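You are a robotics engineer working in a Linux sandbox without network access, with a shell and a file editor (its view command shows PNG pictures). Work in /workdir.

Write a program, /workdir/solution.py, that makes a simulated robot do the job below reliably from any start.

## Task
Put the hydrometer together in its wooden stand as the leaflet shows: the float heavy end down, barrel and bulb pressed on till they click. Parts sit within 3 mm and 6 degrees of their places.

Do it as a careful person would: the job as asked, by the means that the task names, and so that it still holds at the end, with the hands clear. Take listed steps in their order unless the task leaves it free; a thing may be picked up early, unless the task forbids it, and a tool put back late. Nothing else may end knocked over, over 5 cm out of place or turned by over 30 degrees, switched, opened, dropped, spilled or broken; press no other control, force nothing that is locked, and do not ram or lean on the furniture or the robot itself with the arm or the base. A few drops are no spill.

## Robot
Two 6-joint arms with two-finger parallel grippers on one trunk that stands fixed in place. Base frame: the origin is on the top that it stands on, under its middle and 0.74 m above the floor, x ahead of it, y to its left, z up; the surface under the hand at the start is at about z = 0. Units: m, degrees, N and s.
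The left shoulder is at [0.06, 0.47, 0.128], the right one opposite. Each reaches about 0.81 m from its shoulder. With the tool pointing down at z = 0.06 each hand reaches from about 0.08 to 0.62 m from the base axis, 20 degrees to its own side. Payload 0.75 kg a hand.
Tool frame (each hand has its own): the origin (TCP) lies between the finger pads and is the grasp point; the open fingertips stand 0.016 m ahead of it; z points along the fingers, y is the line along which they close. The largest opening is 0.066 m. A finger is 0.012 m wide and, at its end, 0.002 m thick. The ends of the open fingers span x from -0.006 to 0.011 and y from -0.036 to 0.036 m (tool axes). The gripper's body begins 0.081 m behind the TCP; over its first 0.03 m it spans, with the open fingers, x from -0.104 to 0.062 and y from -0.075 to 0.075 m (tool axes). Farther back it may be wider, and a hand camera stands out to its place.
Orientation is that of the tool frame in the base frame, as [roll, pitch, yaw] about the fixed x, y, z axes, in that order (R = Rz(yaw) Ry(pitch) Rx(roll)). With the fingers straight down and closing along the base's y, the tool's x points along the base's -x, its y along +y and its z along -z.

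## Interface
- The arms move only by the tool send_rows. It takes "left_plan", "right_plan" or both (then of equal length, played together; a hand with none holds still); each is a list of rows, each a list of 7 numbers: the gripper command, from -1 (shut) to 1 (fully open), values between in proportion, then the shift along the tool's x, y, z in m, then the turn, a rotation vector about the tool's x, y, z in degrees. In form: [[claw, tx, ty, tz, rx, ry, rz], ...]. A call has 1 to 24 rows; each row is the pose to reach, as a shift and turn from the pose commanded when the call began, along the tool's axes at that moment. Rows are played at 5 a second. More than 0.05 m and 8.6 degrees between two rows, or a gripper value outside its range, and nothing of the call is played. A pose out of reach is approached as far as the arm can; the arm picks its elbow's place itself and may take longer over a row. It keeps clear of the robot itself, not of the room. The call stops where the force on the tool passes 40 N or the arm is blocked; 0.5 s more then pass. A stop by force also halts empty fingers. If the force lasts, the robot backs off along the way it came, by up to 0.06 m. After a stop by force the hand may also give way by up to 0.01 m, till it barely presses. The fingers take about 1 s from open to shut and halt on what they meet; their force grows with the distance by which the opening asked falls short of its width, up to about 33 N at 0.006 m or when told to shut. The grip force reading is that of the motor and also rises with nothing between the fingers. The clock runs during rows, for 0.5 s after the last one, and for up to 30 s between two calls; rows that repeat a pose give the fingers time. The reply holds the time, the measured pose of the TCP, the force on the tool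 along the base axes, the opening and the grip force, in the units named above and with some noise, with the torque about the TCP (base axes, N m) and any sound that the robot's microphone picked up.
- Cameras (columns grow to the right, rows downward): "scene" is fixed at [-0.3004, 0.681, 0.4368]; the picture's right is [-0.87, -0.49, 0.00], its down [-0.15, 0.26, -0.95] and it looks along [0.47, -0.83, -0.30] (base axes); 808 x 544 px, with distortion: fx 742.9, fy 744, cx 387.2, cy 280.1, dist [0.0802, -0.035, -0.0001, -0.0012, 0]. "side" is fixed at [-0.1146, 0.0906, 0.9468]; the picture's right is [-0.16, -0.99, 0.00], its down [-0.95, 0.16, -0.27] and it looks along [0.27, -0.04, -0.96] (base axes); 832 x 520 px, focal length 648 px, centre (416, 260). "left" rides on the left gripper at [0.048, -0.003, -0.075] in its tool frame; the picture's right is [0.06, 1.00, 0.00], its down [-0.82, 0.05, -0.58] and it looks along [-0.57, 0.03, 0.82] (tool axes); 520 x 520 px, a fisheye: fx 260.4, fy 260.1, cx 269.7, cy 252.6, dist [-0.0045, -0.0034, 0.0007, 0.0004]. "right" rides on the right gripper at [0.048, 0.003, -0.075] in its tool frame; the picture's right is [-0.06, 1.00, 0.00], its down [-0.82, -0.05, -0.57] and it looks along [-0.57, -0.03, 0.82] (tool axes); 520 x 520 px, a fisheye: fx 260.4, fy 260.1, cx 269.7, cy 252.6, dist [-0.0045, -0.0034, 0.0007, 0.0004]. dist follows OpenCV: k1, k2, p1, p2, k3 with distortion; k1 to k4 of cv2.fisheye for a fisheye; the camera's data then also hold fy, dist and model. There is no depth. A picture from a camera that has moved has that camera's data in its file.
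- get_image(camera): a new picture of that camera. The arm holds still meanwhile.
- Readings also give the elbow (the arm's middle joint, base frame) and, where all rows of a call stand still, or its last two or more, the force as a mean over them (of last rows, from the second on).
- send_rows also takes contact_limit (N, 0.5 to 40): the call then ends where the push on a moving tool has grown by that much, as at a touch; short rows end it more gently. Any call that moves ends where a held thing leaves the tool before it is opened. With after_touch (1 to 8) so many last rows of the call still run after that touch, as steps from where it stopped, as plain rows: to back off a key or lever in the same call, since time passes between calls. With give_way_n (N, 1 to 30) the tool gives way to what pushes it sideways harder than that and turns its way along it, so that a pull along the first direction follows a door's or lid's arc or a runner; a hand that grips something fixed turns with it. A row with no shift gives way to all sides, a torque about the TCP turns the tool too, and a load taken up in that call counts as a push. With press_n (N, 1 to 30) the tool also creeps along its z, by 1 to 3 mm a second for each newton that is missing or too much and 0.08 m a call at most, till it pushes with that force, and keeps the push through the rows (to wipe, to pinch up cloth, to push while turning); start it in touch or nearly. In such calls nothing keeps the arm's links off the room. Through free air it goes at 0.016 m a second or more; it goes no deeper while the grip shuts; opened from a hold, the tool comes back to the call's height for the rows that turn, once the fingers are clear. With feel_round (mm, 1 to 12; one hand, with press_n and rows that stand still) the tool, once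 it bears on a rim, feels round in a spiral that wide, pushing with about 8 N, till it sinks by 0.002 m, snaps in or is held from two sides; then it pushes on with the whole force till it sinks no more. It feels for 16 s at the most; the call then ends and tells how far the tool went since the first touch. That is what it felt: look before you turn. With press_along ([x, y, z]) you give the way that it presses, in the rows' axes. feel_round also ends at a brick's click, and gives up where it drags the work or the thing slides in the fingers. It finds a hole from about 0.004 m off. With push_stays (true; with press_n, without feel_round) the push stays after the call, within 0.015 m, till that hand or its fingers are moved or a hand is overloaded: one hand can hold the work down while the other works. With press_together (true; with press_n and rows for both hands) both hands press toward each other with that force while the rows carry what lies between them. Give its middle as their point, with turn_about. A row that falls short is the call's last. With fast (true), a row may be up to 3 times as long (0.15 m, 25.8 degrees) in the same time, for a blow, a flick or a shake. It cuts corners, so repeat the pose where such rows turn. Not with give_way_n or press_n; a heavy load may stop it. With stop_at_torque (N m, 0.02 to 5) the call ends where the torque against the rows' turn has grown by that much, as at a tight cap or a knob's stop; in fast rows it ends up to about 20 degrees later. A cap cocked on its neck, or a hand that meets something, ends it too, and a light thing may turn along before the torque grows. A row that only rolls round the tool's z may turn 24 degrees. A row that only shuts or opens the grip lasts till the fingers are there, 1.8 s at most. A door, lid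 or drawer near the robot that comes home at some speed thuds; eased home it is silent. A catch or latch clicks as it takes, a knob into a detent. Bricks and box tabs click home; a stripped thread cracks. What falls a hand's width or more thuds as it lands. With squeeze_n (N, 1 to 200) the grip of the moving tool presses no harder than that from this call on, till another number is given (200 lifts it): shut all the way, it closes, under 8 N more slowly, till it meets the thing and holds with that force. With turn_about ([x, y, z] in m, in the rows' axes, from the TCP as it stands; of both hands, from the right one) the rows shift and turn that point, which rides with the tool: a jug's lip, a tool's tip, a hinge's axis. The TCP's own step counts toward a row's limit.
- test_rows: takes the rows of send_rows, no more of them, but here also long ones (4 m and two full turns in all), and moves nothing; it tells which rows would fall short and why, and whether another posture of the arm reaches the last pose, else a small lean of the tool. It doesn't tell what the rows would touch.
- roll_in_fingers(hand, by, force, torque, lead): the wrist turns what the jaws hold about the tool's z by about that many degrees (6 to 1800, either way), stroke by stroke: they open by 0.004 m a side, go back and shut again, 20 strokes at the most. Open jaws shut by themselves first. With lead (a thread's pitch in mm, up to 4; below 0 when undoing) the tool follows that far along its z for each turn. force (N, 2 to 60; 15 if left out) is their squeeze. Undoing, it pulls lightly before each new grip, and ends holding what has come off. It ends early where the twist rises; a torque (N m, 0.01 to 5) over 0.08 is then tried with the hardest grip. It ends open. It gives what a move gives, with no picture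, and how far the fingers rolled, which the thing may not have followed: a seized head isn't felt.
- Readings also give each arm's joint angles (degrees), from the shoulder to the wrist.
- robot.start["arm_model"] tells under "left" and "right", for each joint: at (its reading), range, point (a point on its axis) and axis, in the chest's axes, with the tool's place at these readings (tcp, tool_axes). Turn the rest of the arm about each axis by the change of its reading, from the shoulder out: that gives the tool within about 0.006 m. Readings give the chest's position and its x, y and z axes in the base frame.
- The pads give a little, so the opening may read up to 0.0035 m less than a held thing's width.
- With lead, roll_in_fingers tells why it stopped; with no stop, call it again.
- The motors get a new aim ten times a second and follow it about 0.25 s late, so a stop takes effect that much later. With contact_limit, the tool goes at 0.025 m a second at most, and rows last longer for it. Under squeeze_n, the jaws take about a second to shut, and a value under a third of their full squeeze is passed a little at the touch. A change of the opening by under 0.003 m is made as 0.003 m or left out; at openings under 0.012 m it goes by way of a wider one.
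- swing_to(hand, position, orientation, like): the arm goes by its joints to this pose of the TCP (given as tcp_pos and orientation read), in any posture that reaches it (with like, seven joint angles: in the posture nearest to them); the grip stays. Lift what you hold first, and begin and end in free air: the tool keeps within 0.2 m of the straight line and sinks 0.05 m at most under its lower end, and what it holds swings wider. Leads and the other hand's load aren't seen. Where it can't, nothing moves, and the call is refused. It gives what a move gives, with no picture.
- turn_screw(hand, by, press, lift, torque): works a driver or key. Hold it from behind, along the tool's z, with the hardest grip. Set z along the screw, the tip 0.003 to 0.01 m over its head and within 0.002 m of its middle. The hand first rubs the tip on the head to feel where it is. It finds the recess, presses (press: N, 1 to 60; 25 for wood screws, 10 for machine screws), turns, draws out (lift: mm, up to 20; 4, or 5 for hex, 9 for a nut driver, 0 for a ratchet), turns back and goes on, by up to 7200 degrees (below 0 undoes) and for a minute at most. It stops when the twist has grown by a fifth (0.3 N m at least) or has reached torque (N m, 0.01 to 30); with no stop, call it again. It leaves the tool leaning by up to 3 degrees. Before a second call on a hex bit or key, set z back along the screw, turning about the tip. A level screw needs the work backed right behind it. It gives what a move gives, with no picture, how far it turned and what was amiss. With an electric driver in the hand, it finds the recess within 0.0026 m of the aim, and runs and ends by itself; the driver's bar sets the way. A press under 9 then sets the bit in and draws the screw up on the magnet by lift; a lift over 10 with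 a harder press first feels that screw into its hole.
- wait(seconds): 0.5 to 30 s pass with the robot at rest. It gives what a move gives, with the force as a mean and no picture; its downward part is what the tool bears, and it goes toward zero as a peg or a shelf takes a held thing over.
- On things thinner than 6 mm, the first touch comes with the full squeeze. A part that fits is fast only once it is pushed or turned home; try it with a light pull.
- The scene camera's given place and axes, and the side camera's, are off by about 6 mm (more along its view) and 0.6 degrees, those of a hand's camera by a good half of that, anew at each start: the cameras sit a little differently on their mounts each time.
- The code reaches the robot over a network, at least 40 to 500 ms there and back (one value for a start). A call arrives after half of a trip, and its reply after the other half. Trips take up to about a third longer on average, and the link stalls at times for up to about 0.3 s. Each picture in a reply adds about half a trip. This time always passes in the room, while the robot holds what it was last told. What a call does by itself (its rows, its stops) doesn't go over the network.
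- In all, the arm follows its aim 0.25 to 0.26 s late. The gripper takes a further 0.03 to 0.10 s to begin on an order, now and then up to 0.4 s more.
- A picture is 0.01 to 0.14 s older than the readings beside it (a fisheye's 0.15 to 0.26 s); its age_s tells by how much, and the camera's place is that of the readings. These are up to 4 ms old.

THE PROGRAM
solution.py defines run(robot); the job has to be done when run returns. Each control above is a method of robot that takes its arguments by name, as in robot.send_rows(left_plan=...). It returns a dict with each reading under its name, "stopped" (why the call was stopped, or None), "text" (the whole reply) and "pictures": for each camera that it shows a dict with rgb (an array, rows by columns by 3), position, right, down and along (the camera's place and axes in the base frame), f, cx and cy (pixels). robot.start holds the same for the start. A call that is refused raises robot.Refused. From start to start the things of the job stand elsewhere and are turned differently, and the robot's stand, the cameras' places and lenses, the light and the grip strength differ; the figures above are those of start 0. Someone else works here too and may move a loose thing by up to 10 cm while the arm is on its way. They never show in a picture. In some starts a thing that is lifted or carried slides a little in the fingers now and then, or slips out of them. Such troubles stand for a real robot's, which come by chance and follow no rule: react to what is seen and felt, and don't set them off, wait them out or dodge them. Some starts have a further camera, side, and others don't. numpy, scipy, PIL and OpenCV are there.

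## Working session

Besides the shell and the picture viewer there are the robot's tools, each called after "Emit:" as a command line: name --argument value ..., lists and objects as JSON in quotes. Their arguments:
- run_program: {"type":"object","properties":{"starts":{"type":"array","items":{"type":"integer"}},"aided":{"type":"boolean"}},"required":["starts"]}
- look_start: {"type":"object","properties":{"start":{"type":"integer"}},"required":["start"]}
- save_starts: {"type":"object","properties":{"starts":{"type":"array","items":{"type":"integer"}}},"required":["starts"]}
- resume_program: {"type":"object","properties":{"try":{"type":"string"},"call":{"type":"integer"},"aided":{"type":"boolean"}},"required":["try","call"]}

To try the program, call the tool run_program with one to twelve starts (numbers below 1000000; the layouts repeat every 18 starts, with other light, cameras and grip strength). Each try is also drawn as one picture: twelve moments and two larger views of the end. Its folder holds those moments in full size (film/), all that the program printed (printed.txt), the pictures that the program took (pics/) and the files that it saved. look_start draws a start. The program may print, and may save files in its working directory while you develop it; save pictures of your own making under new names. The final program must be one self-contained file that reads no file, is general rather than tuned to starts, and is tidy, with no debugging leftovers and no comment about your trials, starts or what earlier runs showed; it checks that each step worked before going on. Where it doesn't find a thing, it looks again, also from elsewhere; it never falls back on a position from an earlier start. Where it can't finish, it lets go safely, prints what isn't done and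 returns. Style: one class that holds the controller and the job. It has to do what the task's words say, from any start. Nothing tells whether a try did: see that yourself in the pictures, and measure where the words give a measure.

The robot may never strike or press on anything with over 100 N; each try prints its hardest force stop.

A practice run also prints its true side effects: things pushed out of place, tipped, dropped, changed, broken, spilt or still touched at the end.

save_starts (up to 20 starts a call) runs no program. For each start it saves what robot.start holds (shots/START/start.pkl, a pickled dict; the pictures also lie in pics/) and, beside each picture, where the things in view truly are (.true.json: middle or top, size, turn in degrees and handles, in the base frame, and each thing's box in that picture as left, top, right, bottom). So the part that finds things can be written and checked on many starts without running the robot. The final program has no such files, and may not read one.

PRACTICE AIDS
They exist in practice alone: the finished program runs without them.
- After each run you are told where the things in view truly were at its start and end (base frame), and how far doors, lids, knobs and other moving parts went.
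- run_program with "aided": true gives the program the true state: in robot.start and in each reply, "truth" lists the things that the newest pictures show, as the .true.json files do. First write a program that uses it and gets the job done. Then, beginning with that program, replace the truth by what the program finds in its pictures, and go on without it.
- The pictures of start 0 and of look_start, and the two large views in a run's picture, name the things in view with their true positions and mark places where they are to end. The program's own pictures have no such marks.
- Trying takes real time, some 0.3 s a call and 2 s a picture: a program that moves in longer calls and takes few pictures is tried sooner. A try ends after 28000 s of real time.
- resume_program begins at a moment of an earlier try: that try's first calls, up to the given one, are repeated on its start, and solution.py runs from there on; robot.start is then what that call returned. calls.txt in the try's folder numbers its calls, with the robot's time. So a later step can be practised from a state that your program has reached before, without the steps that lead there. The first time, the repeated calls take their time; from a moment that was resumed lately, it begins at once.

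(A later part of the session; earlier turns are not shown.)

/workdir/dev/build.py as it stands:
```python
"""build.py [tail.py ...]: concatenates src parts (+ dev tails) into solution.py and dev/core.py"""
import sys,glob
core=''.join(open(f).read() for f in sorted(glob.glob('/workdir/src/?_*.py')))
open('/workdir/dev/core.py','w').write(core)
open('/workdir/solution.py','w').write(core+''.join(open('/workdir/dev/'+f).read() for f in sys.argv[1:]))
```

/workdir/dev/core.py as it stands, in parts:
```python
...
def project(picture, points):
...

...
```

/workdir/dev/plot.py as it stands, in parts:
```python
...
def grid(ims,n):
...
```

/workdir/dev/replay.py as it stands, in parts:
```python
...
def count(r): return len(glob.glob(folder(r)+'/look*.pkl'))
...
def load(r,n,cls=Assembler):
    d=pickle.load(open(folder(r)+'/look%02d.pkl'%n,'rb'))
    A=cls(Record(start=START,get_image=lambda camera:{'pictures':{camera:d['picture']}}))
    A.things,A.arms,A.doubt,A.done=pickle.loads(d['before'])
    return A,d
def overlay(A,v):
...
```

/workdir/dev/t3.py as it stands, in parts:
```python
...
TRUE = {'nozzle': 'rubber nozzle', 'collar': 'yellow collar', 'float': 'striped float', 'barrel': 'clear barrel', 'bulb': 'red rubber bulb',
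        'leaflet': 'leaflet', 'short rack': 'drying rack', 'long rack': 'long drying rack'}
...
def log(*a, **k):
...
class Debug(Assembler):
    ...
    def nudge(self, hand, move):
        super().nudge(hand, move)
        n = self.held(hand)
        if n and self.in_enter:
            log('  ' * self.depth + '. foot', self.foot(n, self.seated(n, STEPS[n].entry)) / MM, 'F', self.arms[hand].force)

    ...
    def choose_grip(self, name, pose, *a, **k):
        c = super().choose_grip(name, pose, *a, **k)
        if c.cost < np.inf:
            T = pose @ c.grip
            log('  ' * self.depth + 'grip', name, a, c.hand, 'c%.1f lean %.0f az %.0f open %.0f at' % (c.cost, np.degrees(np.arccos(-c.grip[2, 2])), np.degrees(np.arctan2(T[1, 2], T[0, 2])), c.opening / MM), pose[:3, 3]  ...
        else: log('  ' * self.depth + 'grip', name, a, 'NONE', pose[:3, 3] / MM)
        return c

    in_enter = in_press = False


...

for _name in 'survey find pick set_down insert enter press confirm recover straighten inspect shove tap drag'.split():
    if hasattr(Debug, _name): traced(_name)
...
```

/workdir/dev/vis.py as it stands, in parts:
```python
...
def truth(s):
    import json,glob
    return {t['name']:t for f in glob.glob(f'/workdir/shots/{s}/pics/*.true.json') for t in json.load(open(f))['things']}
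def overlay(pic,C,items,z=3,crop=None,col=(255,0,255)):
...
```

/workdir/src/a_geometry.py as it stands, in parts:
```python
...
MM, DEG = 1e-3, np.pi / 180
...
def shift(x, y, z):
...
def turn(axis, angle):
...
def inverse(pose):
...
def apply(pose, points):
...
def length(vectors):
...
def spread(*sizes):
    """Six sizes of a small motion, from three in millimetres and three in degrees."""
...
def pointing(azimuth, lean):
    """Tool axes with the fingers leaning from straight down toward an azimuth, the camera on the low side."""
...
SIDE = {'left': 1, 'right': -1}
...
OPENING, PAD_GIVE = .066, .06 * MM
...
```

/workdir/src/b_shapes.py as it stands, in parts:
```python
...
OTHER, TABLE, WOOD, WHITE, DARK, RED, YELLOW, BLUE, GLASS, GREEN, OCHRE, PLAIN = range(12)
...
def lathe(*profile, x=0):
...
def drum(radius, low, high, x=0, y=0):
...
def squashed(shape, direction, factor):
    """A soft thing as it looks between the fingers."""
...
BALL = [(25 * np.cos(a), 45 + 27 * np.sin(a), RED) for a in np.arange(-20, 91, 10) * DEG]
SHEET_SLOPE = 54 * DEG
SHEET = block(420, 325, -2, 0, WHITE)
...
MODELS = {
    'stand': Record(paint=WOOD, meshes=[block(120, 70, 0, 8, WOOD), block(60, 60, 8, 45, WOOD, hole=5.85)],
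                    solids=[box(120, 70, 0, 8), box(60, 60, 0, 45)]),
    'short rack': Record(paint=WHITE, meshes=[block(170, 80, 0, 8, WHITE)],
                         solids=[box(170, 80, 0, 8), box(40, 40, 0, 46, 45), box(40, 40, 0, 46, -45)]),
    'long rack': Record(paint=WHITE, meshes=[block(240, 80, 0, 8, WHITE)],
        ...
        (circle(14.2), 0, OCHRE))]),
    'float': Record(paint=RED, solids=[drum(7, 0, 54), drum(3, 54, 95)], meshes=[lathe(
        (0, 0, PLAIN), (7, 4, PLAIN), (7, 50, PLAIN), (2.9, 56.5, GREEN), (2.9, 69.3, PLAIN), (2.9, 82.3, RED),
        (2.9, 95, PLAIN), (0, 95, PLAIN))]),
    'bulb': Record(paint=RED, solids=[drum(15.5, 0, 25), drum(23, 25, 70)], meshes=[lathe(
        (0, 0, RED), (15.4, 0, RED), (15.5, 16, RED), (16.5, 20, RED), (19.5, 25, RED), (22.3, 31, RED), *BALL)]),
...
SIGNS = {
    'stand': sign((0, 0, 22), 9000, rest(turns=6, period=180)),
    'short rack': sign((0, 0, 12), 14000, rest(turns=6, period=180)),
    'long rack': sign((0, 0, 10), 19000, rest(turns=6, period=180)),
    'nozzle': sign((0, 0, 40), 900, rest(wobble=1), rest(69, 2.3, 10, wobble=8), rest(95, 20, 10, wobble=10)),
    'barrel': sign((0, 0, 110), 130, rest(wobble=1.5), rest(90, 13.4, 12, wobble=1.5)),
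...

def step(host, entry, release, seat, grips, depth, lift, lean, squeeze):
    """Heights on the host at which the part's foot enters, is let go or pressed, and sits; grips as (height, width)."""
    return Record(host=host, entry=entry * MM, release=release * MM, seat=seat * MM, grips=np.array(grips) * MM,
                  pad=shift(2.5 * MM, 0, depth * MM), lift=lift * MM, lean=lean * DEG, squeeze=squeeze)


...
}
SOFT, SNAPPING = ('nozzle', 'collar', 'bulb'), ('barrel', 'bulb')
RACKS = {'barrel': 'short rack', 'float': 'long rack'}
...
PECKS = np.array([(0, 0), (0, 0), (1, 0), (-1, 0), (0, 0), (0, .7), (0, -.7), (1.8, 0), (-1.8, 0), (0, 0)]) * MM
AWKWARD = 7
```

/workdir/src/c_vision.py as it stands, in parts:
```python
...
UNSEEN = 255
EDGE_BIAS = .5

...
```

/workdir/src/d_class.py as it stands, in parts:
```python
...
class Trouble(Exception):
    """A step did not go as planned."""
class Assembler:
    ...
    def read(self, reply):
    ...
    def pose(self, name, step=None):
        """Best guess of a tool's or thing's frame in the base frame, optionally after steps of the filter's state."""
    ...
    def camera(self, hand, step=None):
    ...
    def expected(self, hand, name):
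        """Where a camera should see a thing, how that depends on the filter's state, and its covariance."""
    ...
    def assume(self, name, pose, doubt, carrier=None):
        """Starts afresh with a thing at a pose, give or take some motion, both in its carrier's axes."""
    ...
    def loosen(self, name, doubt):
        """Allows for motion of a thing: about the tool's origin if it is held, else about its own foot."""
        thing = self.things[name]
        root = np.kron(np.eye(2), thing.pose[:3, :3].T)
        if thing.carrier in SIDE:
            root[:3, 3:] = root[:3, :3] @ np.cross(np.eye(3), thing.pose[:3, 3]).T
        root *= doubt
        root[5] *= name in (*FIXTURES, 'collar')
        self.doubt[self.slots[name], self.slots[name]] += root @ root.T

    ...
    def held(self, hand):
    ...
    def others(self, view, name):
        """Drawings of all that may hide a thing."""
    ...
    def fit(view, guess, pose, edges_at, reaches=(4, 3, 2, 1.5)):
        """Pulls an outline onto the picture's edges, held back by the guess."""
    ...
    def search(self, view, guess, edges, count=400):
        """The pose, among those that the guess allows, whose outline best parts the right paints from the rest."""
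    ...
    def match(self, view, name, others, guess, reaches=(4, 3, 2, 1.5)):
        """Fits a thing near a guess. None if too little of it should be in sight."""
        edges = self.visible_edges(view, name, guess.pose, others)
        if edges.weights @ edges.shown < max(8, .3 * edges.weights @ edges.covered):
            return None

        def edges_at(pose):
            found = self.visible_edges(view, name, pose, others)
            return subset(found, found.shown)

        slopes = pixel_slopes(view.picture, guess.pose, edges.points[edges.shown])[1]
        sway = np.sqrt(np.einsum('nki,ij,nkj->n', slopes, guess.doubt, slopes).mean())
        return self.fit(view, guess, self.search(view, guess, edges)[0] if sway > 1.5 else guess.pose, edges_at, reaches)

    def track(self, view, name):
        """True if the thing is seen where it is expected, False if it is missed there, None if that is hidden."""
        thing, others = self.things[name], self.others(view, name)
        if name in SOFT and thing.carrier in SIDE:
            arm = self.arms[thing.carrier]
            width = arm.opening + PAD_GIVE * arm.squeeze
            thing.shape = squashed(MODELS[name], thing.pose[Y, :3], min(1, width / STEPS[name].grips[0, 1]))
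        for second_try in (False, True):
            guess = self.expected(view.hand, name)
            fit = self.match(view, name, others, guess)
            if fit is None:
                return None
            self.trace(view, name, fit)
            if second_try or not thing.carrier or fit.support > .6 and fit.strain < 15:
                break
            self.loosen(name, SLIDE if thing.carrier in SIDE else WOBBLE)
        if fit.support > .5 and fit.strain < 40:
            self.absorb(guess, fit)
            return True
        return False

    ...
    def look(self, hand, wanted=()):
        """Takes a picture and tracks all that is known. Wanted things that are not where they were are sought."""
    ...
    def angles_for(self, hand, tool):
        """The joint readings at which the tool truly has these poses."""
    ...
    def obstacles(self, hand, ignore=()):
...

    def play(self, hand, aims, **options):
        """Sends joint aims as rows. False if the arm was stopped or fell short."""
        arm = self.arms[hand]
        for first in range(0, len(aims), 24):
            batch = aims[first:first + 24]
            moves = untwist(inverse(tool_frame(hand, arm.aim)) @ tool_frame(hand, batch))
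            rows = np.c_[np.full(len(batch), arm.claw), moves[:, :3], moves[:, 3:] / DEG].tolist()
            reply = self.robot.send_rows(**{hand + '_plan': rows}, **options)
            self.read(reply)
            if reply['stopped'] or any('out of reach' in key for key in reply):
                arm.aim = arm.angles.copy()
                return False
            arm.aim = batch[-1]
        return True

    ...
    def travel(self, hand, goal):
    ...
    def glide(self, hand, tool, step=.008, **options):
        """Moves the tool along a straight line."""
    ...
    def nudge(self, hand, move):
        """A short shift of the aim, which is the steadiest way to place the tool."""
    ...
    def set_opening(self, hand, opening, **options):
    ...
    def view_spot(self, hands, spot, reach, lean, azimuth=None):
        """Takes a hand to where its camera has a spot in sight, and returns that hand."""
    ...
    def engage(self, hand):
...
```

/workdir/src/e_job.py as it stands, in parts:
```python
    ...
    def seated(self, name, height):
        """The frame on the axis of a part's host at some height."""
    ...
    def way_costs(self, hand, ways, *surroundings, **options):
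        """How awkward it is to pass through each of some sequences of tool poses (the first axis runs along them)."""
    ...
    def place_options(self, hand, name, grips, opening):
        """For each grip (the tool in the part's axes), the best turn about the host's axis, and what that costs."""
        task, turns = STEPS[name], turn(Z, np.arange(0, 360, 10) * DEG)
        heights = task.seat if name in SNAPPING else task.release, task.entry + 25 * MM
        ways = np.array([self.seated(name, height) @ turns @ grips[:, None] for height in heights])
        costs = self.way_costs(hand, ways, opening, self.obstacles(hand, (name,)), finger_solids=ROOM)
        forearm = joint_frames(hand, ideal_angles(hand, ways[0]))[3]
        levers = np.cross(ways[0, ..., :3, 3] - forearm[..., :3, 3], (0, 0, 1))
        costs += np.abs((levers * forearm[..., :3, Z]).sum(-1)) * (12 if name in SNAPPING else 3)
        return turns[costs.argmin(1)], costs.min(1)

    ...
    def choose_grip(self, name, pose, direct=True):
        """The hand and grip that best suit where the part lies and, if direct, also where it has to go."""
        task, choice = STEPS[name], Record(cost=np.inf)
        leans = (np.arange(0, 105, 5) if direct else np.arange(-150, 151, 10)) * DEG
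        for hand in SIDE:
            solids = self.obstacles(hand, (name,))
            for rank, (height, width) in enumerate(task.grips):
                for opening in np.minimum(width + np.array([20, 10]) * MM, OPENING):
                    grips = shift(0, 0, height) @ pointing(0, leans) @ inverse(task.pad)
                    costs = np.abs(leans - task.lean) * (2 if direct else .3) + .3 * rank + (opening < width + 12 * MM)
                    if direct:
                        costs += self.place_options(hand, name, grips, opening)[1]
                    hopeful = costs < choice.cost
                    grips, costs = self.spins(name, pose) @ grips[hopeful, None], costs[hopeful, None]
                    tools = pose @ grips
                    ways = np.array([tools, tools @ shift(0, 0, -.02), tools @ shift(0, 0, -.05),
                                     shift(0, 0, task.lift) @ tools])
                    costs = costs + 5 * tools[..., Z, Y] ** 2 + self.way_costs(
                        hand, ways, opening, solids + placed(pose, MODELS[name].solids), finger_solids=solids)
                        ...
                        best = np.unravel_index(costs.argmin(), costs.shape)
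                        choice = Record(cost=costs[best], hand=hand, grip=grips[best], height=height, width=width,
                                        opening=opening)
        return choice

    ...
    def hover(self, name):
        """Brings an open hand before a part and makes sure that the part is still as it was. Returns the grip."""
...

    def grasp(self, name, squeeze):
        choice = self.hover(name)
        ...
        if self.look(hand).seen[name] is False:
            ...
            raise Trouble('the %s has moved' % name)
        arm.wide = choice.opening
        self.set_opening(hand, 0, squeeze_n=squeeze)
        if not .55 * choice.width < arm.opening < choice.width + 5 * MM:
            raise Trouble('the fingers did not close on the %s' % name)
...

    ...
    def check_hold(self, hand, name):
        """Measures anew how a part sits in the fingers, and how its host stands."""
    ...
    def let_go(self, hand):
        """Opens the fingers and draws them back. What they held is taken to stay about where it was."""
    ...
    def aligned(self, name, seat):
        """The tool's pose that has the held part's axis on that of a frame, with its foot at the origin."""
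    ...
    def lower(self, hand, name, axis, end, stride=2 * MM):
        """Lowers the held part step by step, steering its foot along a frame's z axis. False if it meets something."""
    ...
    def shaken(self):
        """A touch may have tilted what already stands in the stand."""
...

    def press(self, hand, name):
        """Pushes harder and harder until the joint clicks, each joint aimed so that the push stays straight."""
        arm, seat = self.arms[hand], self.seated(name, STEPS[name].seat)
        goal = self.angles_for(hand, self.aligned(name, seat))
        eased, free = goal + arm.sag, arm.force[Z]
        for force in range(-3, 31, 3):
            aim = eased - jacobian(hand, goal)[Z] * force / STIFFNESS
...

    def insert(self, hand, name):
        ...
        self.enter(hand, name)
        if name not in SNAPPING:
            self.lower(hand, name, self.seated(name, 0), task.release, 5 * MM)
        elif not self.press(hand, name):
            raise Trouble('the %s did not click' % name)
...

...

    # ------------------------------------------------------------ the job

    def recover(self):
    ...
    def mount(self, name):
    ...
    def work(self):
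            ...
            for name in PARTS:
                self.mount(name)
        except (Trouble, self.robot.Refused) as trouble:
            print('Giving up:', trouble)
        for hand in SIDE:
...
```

View /workdir/v/a.png

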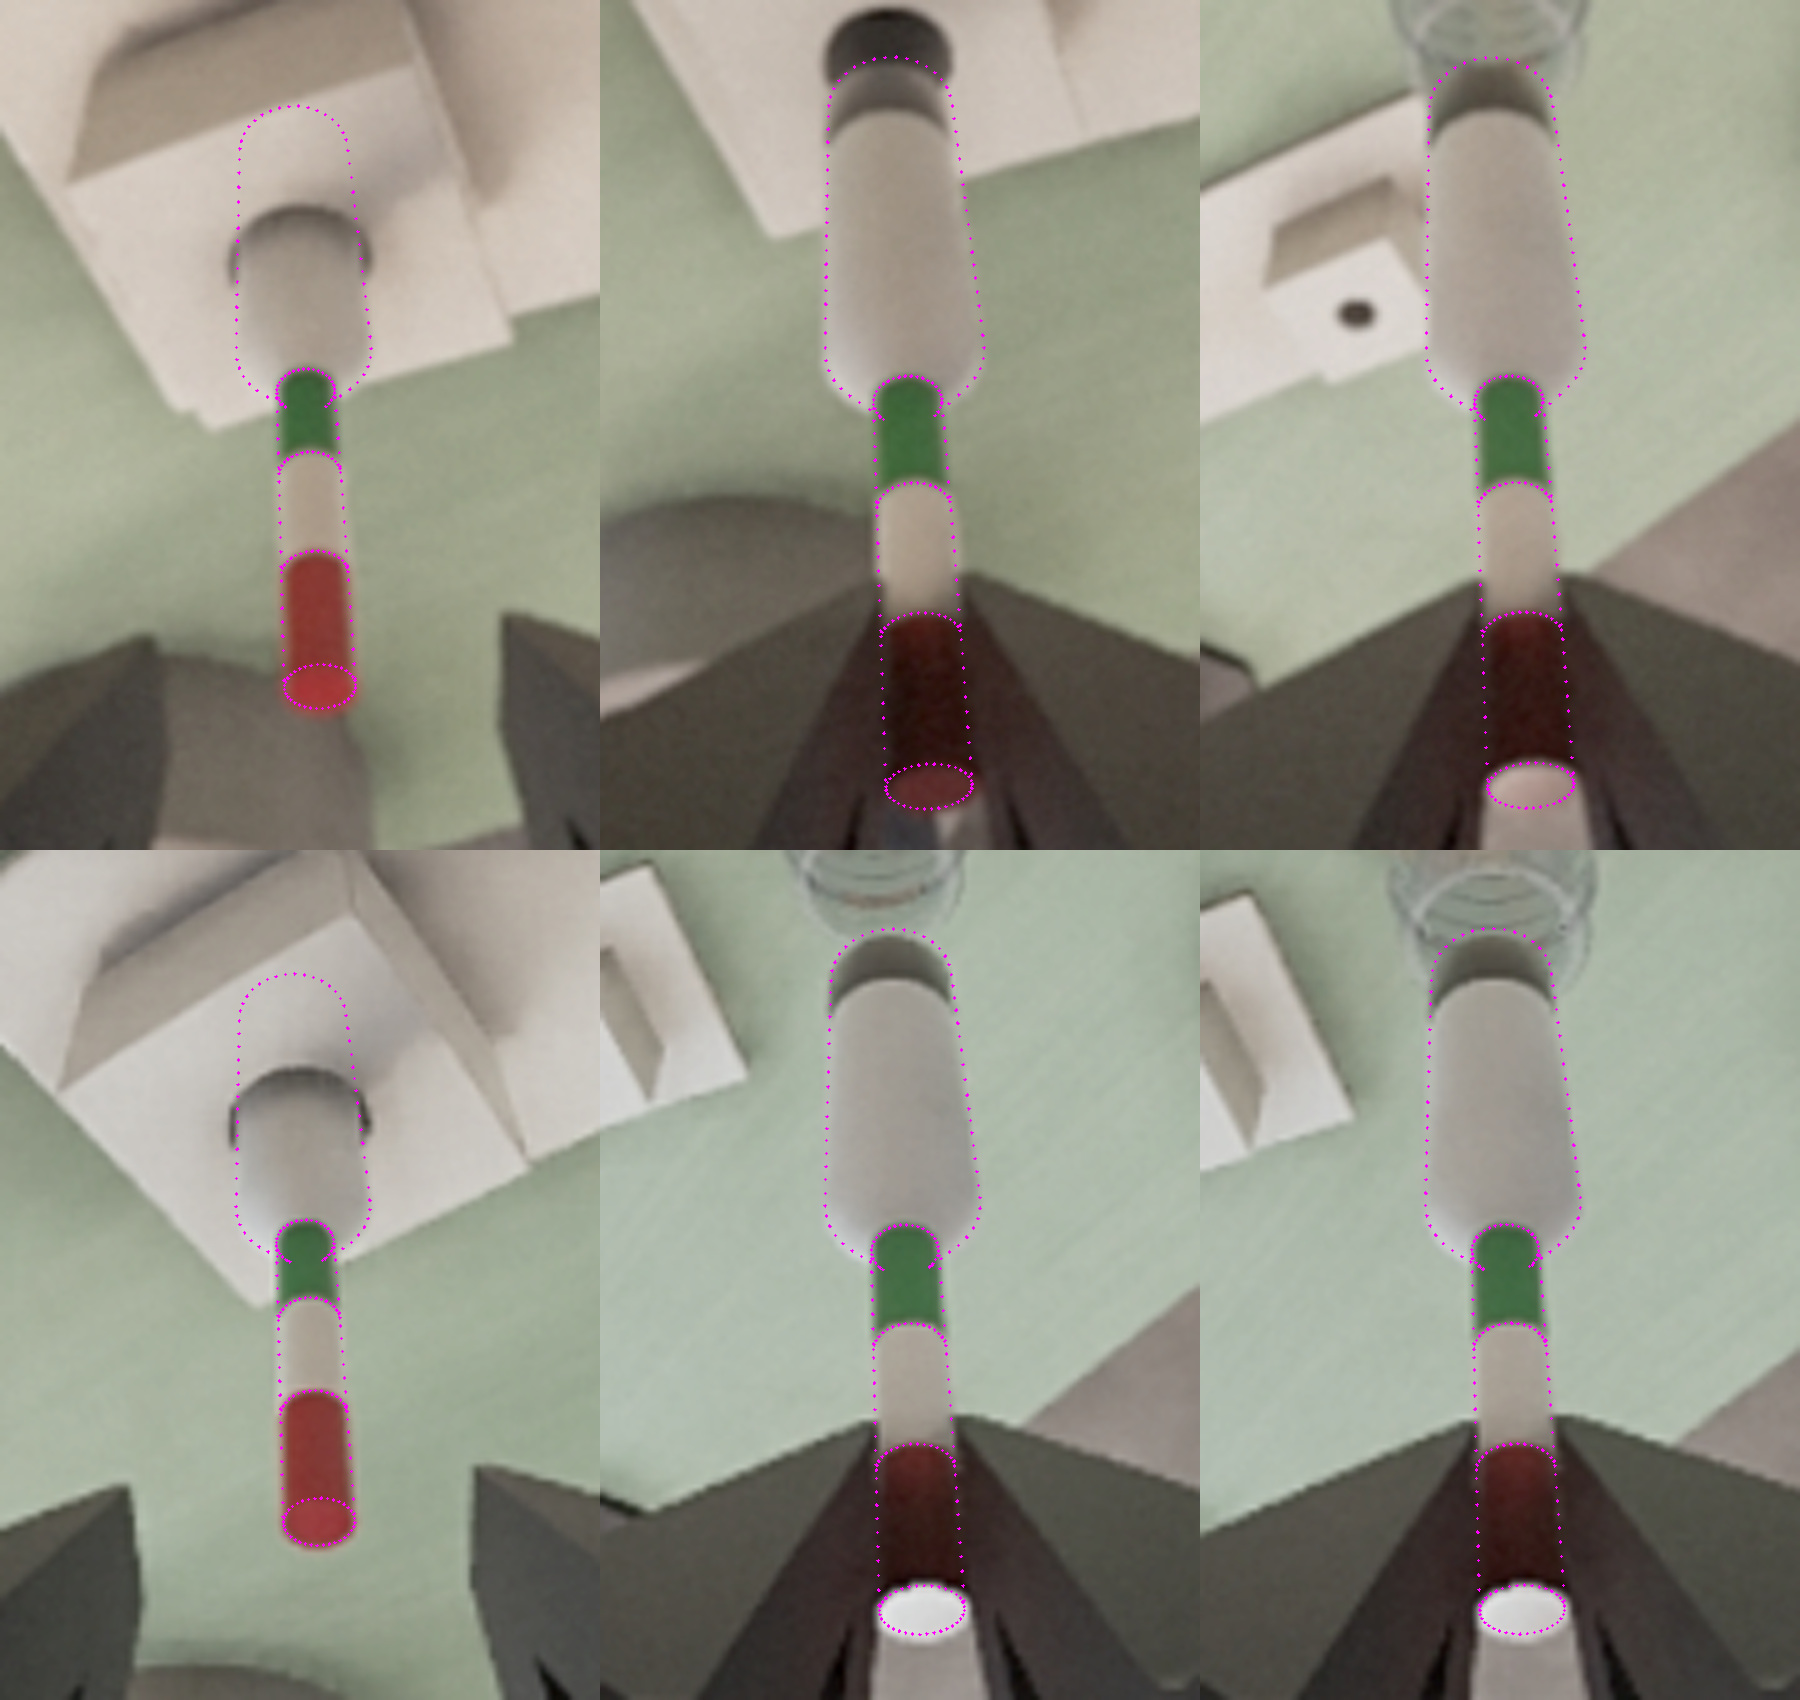

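```bash
cd /workdir/dev && sed -i "s/^    return A,d/    for a in A.arms.values():\n        if not hasattr(a,'squeeze'): a.squeeze=33 if A.held(d['hand']) in SNAPPING else 5\n    return A,d/" replay.py && cat > flo1.py <<'EOF'
from replay import *; from plot import grid
ims=[]
for r,ns in (('21:9',(24,29,32,37,40,41,42,47,48,49,62)),('21:0',(91,96,99,107,108,109,112,114,122))):
  for n in ns:
    A,d=load(r,n); v=A.look(d['hand']); out=[]
    present='float' in A.things and A.things['float'].carrier=='barrel'
    if A.held(d['hand'])=='float' or A.things['barrel'].carrier!='nozzle': continue
    A.assume('float',shift(0,0,.012),spread(2,2,.7,.5,.5,0),'barrel'); g=A.expected(d['hand'],'float'); im0=v.image
    for gain in (1,2,3):
        v.image=im0*gain; f=A.match(v,'float',A.others(v,'float'),g)
        out.append('%.2f/%.0f %s'%(f.support,f.amount,(inverse(g.pose)@f.pose)[:3,3]/MM) if f else None)
    print(r,n,present,out)
    if present and len(ims)<12:
        c=project(v.picture,apply(g.pose,np.array([[0,0,.075]])))[0].astype(int); S=4
        x0,y0=c[0]-32,max(0,c[1]-50)
        im=cv2.resize((255*(v.picture['rgb'][y0:y0+100,x0:x0+64,::-1]/255.)**.7).astype(np.uint8),None,fx=S,fy=S,interpolation=cv2.INTER_CUBIC)
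        cv2.putText(im,str(n),(5,25),0,.8,(0,255,255),2); ims.append(im)
cv2.imwrite('/workdir/v/a.png',grid(ims,6))
EOF
python flo1.py
```

```text
21:9 24 False ['0.21/23 [-0.8  0.8  0.1]', '0.31/24 [-0.5  1.3  0.1]', '0.38/24 [-0.5  1.6  0.1]']
21:9 29 False ['0.17/25 [0.  0.1 0. ]', '0.21/27 [-0.1 -0.1 -0. ]', '0.31/27 [-0.1 -0.2 -0. ]']
21:9 32 False ['0.18/36 [-0.7  0.6 -0.1]', '0.19/36 [-0.8  0.6 -0.1]', '0.22/36 [-0.7  0.3 -0.1]']
21:9 40 True ['0.62/21 [0.  2.1 0.1]', '0.77/22 [0.2 2.1 0.1]', '0.77/22 [0.3 2.1 0.1]']
21:9 41 True ['0.45/24 [-0.4  1.6  0.1]', '0.64/24 [-0.6  1.4  0.1]', '0.68/24 [-0.7  1.3  0.1]']
21:9 42 True ['0.63/25 [0.  1.1 0.2]', '0.69/25 [0.  1.  0.2]', '0.69/26 [0.  1.  0.2]']
21:9 47 True ['0.58/21 [2.3 1.2 0.2]', '0.67/21 [2.5 1.2 0.2]', '0.69/22 [2.5 1.2 0.2]']
21:9 48 True ['0.51/32 [ 0.4  2.2 -0. ]', '0.63/32 [ 0.4  2.2 -0. ]', '0.69/32 [ 0.4  2.2 -0.1]']
21:9 49 True ['0.57/34 [ 0.4  2.3 -0. ]', '0.66/34 [ 0.4  2.3 -0.1]', '0.69/34 [ 0.4  2.3 -0.1]']
21:9 62 True ['0.50/26 [-0.2  2.6 -0.1]', '0.71/26 [-0.2  2.6 -0.1]', '0.76/26 [-0.2  2.6 -0.1]']
21:0 91 False ['0.17/25 [ 2.4  0.1 -0.2]', '0.27/25 [ 2.4 -0.4 -0.2]', '0.35/25 [ 2.4 -0.5 -0.2]']
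21:0 96 False ['0.18/30 [0.2 0.7 0.1]', '0.24/30 [-0.   0.9  0.1]', '0.26/28 [-0.1  1.   0.1]']
21:0 99 False ['0.19/27 [-1.  -0.9 -0.1]', '0.30/27 [-1.4 -0.4 -0.1]', '0.30/27 [-1.4 -0.4 -0.1]']
21:0 107 True ['0.83/20 [1.3 1.3 0.1]', '0.83/20 [1.3 1.3 0.1]', '0.83/20 [1.3 1.3 0.1]']
21:0 108 True [None, None, None]Traceback (most recent call last):
  File "/workdir/dev/flo1.py", line 16, in <module>
    im=cv2.resize((255*(v.picture['rgb'][y0:y0+100,x0:x0+64,::-1]/255.)**.7).astype(np.uint8),None,fx=S,fy=S,interpolation=cv2.INTER_CUBIC)
cv2.error: OpenCV(4.12.0) /io/opencv/modules/imgproc/src/resize.cpp:4208: error: (-215:Assertion failed) !ssize.empty() in function 'resize'
```

```bash
cd /workdir/dev && python - <<'EOF'
from fake import *; from plot import grid
best=[]
import json,glob
for f in glob.glob('/workdir/shots/*/pics/*.true.json'):
    t=json.load(open(f)); t=t if isinstance(t,list) else t.get('things',t)
    for x in t:
        if isinstance(x,dict) and x.get('name')=='leaflet':
            b=x.get('box') or x.get('box_px') or [v for k,v in x.items() if 'box' in k][0]
            best.append(((b[2]-b[0])*(b[3]-b[1]),f,b))
best.sort(reverse=True); ims=[]
for a,f,b in [x for x in best if 'scene' in x[1] or 'side' in x[1]][:4]:
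    im=cv2.imread(f.replace('.true.json','.png'))[max(0,int(b[1])):int(b[3]),max(0,int(b[0])):int(b[2])]; print(f,b)
    ims.append(cv2.resize((255*(im/255.)**.7).astype(np.uint8),(980,760),interpolation=cv2.INTER_CUBIC))
cv2.imwrite('/workdir/v/a.png',grid(ims,2))
EOF
```

```text
/workdir/shots/27/pics/000_scene.true.json [-42, 184, 313, 514]
/workdir/shots/14/pics/000_scene.true.json [-42, 187, 299, 513]
/workdir/shots/22/pics/000_scene.true.json [-42, 122, 225, 534]
/workdir/shots/31/pics/000_scene.true.json [-41, 159, 222, 561]
```

View /workdir/v/a.png

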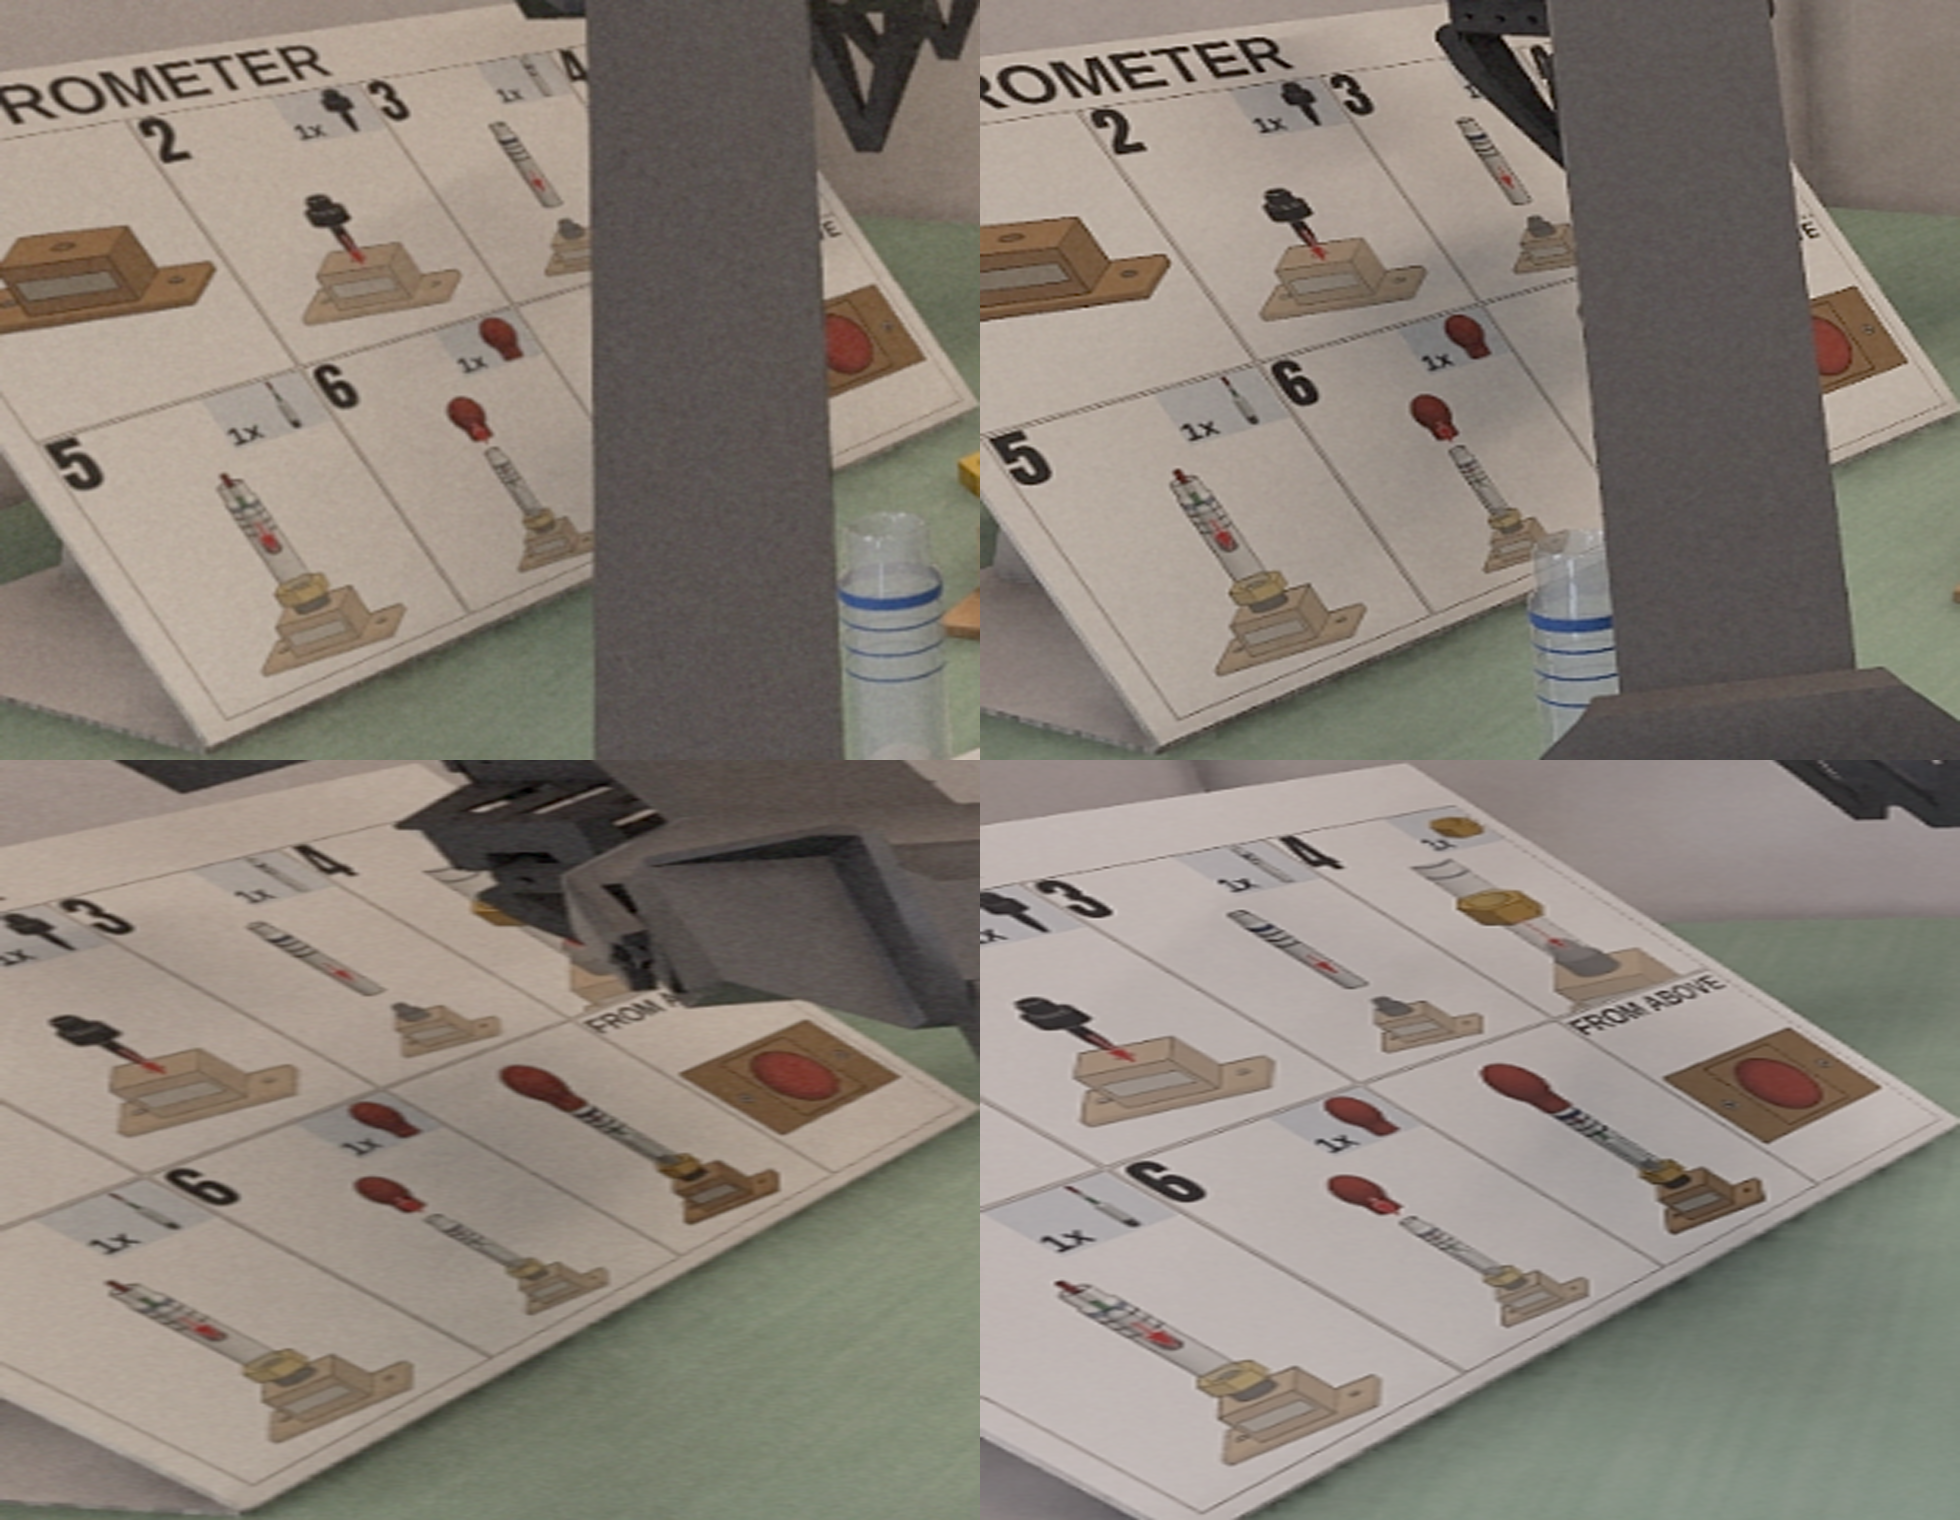

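```bash
cd /workdir && cat > dev/ed.py <<'EOF'
A_,B,C,D,E='/workdir/src/a_geometry.py','/workdir/src/b_shapes.py','/workdir/src/c_vision.py','/workdir/src/d_class.py','/workdir/src/e_job.py'
def sub(f,a,b):
    s=open(f).read(); assert s.count(a)==1,(f,s.count(a),a); open(f,'w').write(s.replace(a,b))
def between(f,a,b,new):
    s=open(f).read(); assert s.count(a)==1,(f,s.count(a),a); i=s.index(a); j=s.index(b,i+1) if b else len(s); open(f,'w').write(s[:i]+new+s[j:])
EOF
cd dev && python - <<'EOF'
from ed import *
between(B,"def step(host","SOFT, SNAPPING",'''def step(host, entry, release, seat, width, grips, lift, lean, squeeze):
    """Heights on the host at which the part's foot enters, is let go or pressed, and sits, and how it is gripped."""
    grips = [Record(height=height * MM, pad=shift(2.5 * MM, 0, depth * MM)) for height, depth in grips]
    return Record(host=host, entry=entry * MM, release=release * MM, seat=seat * MM, width=width * MM, grips=grips,
                  lift=lift * MM, lean=lean * DEG, squeeze=squeeze)


STEPS = {
    'nozzle': step('stand', 45, 13, 10, 32, [(43, 10)], 30, 25, 8),
    'barrel': step('nozzle', 59, 57, 47, 22.6, [(129, 11)], 55, 20, 200),
    'collar': step('barrel', 135, 62, 0, 42, [(9, 11), (11, 11)], 30, 30, 3),
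    'float': step('barrel', 135, 59, 12, 6, [(88, 10)], 45, 25, 15),
    'bulb': step('barrel', 135, 130, 120, 50, [(46, 8), (46, 12)], 35, 45, 200),
}
''')
between(B,"    'float': Record(paint=RED","    'bulb': Record(","""    'float': Record(paint=RED, solids=[drum(7, 0, 54), drum(3, 54, 95)],
                    meshes=[lathe((0, 0, PLAIN), (7, 4, PLAIN), *STEM)]),
""")
sub(B,"SHEET_SLOPE = 54","STEM = (7, 50, PLAIN), (2.9, 56.5, GREEN), (2.9, 69.3, PLAIN), (2.9, 82.3, RED), (2.9, 95, PLAIN), (0, 95, PLAIN)\nWHOLE_FLOAT = lathe((0, 0, PLAIN), (6.8, 4, DARK), (7, 15, PLAIN), *STEM)\nSHEET_SLOPE = 54")
between(D,"        if name in SOFT and thing.carrier in SIDE:","        for second_try","""        if thing.carrier in SIDE:
            thing.shape = self.held_shape(name)
        elif thing.carrier and name == 'float':
            view = Record(**{**vars(view), 'image': view.image * THROUGH_GLASS})
""")
sub(D,"    def track(self, view, name):",'''    def held_shape(self, name):
        thing, shape = self.things[name], MODELS[name]
        if name in SOFT:
            arm = self.arms[thing.carrier]
            return squashed(shape, thing.pose[Y, :3], min(1, (arm.opening + PAD_GIVE * arm.squeeze) / STEPS[name].width))
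        return Record(**{**vars(shape), 'meshes': [WHOLE_FLOAT]}) if name == 'float' else shape

    def track(self, view, name):''')
sub(C,"EDGE_BIAS = .5","EDGE_BIAS, THROUGH_GLASS = .5, 2.5")
sub(D,"""        return self.fit(view, guess, self.search(view, guess, edges)[0] if sway > 1.5 else guess.pose, edges_at, reaches)
""","""        starts = [guess.pose, self.search(view, guess, edges)[0]] if sway > 1.5 else [guess.pose]
        fits = [self.fit(view, guess, start, edges_at, reaches) for start in starts]
        return max(fits, key=lambda fit: fit.support - .003 * fit.strain)
""")
sub(E,"""            for rank, (height, width) in enumerate(task.grips):
                for opening in np.minimum(width + np.array([20, 10]) * MM, OPENING):
                    grips = shift(0, 0, height) @ pointing(0, leans) @ inverse(task.pad)
                    costs = np.abs(leans - task.lean) * (2 if direct else .3) + .3 * rank + (opening < width + 12 * MM)
""","""            for rank, spot in enumerate(task.grips):
                for narrow, opening in enumerate(np.minimum(task.width + np.array([20, 10]) * MM, OPENING)):
                    grips = shift(0, 0, spot.height) @ pointing(0, leans) @ inverse(spot.pad)
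                    costs = np.abs(leans - task.lean) * (2 if direct else .3) + .5 * rank + narrow
""")
sub(E,"""grip=grips[best], height=height, width=width,
                                        opening=opening)""","grip=grips[best], height=spot.height, opening=opening)")
sub(E,"if not .55 * choice.width < arm.opening < choice.width + 5 * MM:","if not .55 * STEPS[name].width < arm.opening < STEPS[name].width + 6 * MM:")
sub(E,"np.arange(0, 360, 10) * DEG)\n\n    def choose_grip","np.arange(0, 360, 6) * DEG)\n\n    def choose_grip")
sub(E,"""        if name not in SNAPPING:
            self.lower(hand, name, self.seated(name, 0), task.release, 5 * MM)
""","""        if name == 'float':
            self.plumb(hand, name)
        elif name not in SNAPPING:
            self.lower(hand, name, self.seated(name, 0), task.release, 5 * MM)
""")
sub(E,"    def press(self, hand, name):",'''    def plumb(self, hand, name):
        """Lowers a part as far as the fingers can follow it, until it hangs right over the place that it will sink to."""
        task = STEPS[name]
        self.lower(hand, name, self.seated(name, 0), task.release + 14 * MM, 5 * MM)
        for patience in np.linspace(.6, 1.2, 5):
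            self.check_hold(hand, name)
            axis = shift(*self.seated(name, task.seat)[:3, 3] - (0, 0, task.seat))
            self.lower(hand, name, axis, task.release + MM)
            if length(self.foot(name, axis)[:2]) < patience * MM:
                return
            self.glide(hand, self.aligned(name, axis @ shift(0, 0, task.release + 10 * MM)))
        self.lower(hand, name, axis, task.release + MM)

    def press(self, hand, name):''')
sub(E,"""        goal = self.angles_for(hand, self.aligned(name, seat))
        eased, free = goal + arm.sag, arm.force[Z]
""","""        goal = self.angles_for(hand, self.aligned(name, shift(*self.pose('stand')[:2, 3], seat[Z, 3])))
        eased = goal + arm.sag
""")
sub(E,"    # ------------------------------------------------------------ the job\n",'''    def leaning(self):
        """How far the bulb's middle is from the stand's axis, as seen from two sides."""
        self.shaken()
        for azimuth in (135 * DEG, 225 * DEG):
            seen = self.look(self.view_spot(SIDE, self.pose('stand')[:3, 3] + (0, 0, .14), .16, 30 * DEG, azimuth)).seen
            if False in (seen['barrel'], seen['bulb']):
                raise Trouble('the hydrometer does not look whole')
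        return (apply(self.pose('bulb'), SIGNS['bulb'].mark)[0] - self.pose('stand')[:3, 3]) * (1, 1, 0)

    def straighten(self):
        """The snapped joints keep any slight tilt. A light pinch across the lean sets the bulb over the stand."""
        spot = STEPS['bulb'].grips[0]
        for _ in range(6):
            miss = self.leaning()
            if length(miss) < UPRIGHT:
                return
            middle = (self.pose('bulb') @ shift(0, 0, spot.height))[:3, 3] - miss * min(1, 4 * MM / length(miss))
            azimuths, leans = (values.ravel() * DEG for values in np.meshgrid((90, 270), np.arange(0, 50, 10)))
            grips = pointing(np.arctan2(miss[Y], miss[X]) + azimuths, leans) @ inverse(spot.pad)
            ways = np.array([shift(*middle) @ grips @ shift(0, 0, -back) for back in (0, .06)])
            costs = {hand: self.way_costs(hand, ways, OPENING, self.obstacles(hand, ('bulb',))) + np.abs(leans - 20 * DEG)
                     for hand in SIDE}
            hand = min(SIDE, key=lambda one: costs[one].min())
            if costs[hand].min() == np.inf:
                break
            offset = ways[0, costs[hand].argmin()] - self.pose('bulb') * (0, 0, 0, 1)
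            self.engage(hand)
            self.travel(hand, self.angles_for(hand, ways[1, costs[hand].argmin()]))
            self.approach(hand, 'bulb', lambda: offset + self.pose('bulb') * (0, 0, 0, 1))
            self.set_opening(hand, 0, squeeze_n=4)
            self.arms[hand].wide = OPENING
            self.let_go(hand)
        raise Trouble('the hydrometer leans in its stand')

    # ------------------------------------------------------------ the job
''')
between(E,"    def grasp(self, name, squeeze):","        arm.wide = choice.opening",'''    def approach(self, hand, name, goal):
        """Takes the open fingers round a part, to a pose that each new look at the part may correct."""
        self.glide(hand, goal() @ shift(0, 0, -.02))
        if self.look(hand).seen[name] is False:
            raise Trouble('the %s has moved' % name)
        for _ in range(4):
            miss = (goal() - self.pose(hand))[:3, 3]
            if length(miss) < MM:
                break
            self.nudge(hand, miss if length(miss) < 6 * MM else miss * .8)
        if self.look(hand).seen[name] is False:
            raise Trouble('the %s has moved' % name)

    def grasp(self, name, squeeze):
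        choice = self.hover(name)
        hand, arm = choice.hand, self.arms[choice.hand]
        self.approach(hand, name, lambda: self.pose(name) @ choice.grip)
''')
sub(E,"""                self.mount(name)
""","""                self.mount(name)
            self.straighten()
""")
sub(B,"AWKWARD = 7","AWKWARD, UPRIGHT = 7, 1.5 * MM")
T='/workdir/dev/t3.py'
between(T,"        if n and self.in_enter:","    def play(",'''        if n and (self.in_enter or self.in_plumb):
            seat = self.seated(n, STEPS[n].entry if self.in_enter else STEPS[n].seat)
            if self.in_plumb: seat = shift(*seat[:3, 3])
            out = (inverse(seat) @ self.camera(hand))[:2, 3]
            foot = self.foot(n, seat @ turn(Z, np.arctan2(out[1], out[0]))) / MM
            if foot[2] < 3 or self.in_plumb and foot[2] < 52: log('  ' * self.depth + '. foot', n, foot, 'F %.1f' % self.arms[hand].force[2])

    def leaning(self):
        m = super().leaning(); t = self.robot.truth
        log('  ' * self.depth + 'lean', m / MM, *([np.array(t[TRUE[n]]['centre']) / MM for n in ('nozzle', 'bulb')] if t else []))
        return m

''')
sub(T,"in_enter = in_press = False","in_enter = in_press = in_plumb = False")
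sub(T,"straighten inspect","straighten plumb inspect")
EOF
cd /workdir && python dev/build.py t3.py && cd dev && time python plan2.py 1 2 4 8 11 12 15 17
```

```text
Traceback (most recent call last):
  File "/workdir/dev/plan2.py", line 17, in <module>
    out.append('%s%s %s c%.1f l%3.0f az%4.0f o%2.0f'%('' if direct else 'IND ',n[:3],c.hand[0],c.cost,np.degrees(np.arccos(-c.grip[2,2])),np.degrees(np.arctan2(T[1,2],T[0,2])),(c.opening-c.width)/MM))
                                                                                                                                                                                           ^^^^^^^
AttributeError: 'types.SimpleNamespace' object has no attribute 'width'

real	0m0.951s
user	0m0.965s
sys	0m0.106s
```

```bash
cd /workdir/dev && sed -i 's/c.opening-c.width/c.opening-STEPS[n].width/' plan2.py && python - <<'EOF'
from ed import *
sub(E,"""            offset = ways[0, costs[hand].argmin()] - self.pose('bulb') * (0, 0, 0, 1)
""","""            offset = shift(*-self.pose('bulb')[:3, 3]) @ ways[0, costs[hand].argmin()]
""")
sub(E,"lambda: offset + self.pose('bulb') * (0, 0, 0, 1))","lambda: shift(*self.pose('bulb')[:3, 3]) @ offset)")
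EOF
cd /workdir && python dev/build.py t3.py && cd dev && time python plan2.py 1 2 4 8 11 12 15 17
```

```text
1 noz l c0.2 l 25 az-153 o20 | bar l c0.7 l 20 az 164 o20 | col r c5.4 l 15 az 135 o20 | flo r c0.3 l 25 az 150 o20 | bul r c2.4 l 50 az 147 o16 2.7s
2 noz r c0.5 l 25 az 150 o20 | bar r c2.0 l 40 az-157 o20 | IND col l c4.5 l 30 az-113 o20 | flo l c0.9 l 35 az-148 o20 | bul l c2.4 l 65 az  13 o16 2.4s
4 noz r c0.9 l 30 az 127 o20 | bar l c0.9 l 20 az 169 o20 | col r c2.9 l 30 az-167 o20 | flo r c0.3 l 25 az 138 o20 | bul r c6.7 l 60 az 138 o16 2.4s
8 noz r c0.6 l 30 az 155 o20 | bar r c2.4 l 50 az-170 o20 | col r c3.3 l 30 az  90 o20 | flo l c1.0 l 35 az-150 o20 | bul l c5.8 l 55 az-167 o16 2.4s
11 noz l c0.3 l 25 az-163 o20 | bar l c1.4 l 40 az-168 o20 | col l c2.6 l 30 az-118 o20 | flo r c0.3 l 25 az 150 o20 | bul r c6.1 l100 az 161 o16 2.7s
12 noz l c0.7 l 35 az 160 o20 | bar l c0.7 l 20 az-170 o20 | col l c3.5 l 20 az 153 o20 | flo r c0.3 l 25 az 149 o20 | bul r c1.6 l 60 az   3 o16 2.7s
15 noz r c2.2 l 40 az 166 o20 | bar l c1.0 l 25 az 179 o20 | col r c2.7 l 30 az -92 o20 | flo r c0.3 l 25 az 150 o20 | bul r c4.5 l 45 az 148 o16 2.9s
17 noz l c0.2 l 25 az-135 o20 | bar l c1.5 l 40 az 152 o20 | col r c3.6 l 50 az 163 o20 | flo r c0.3 l 25 az 145 o20 | bul r c5.5 l 40 az 110 o16 2.5s
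real	0m20.855s
user	0m21.528s
sys	0m0.181s
```

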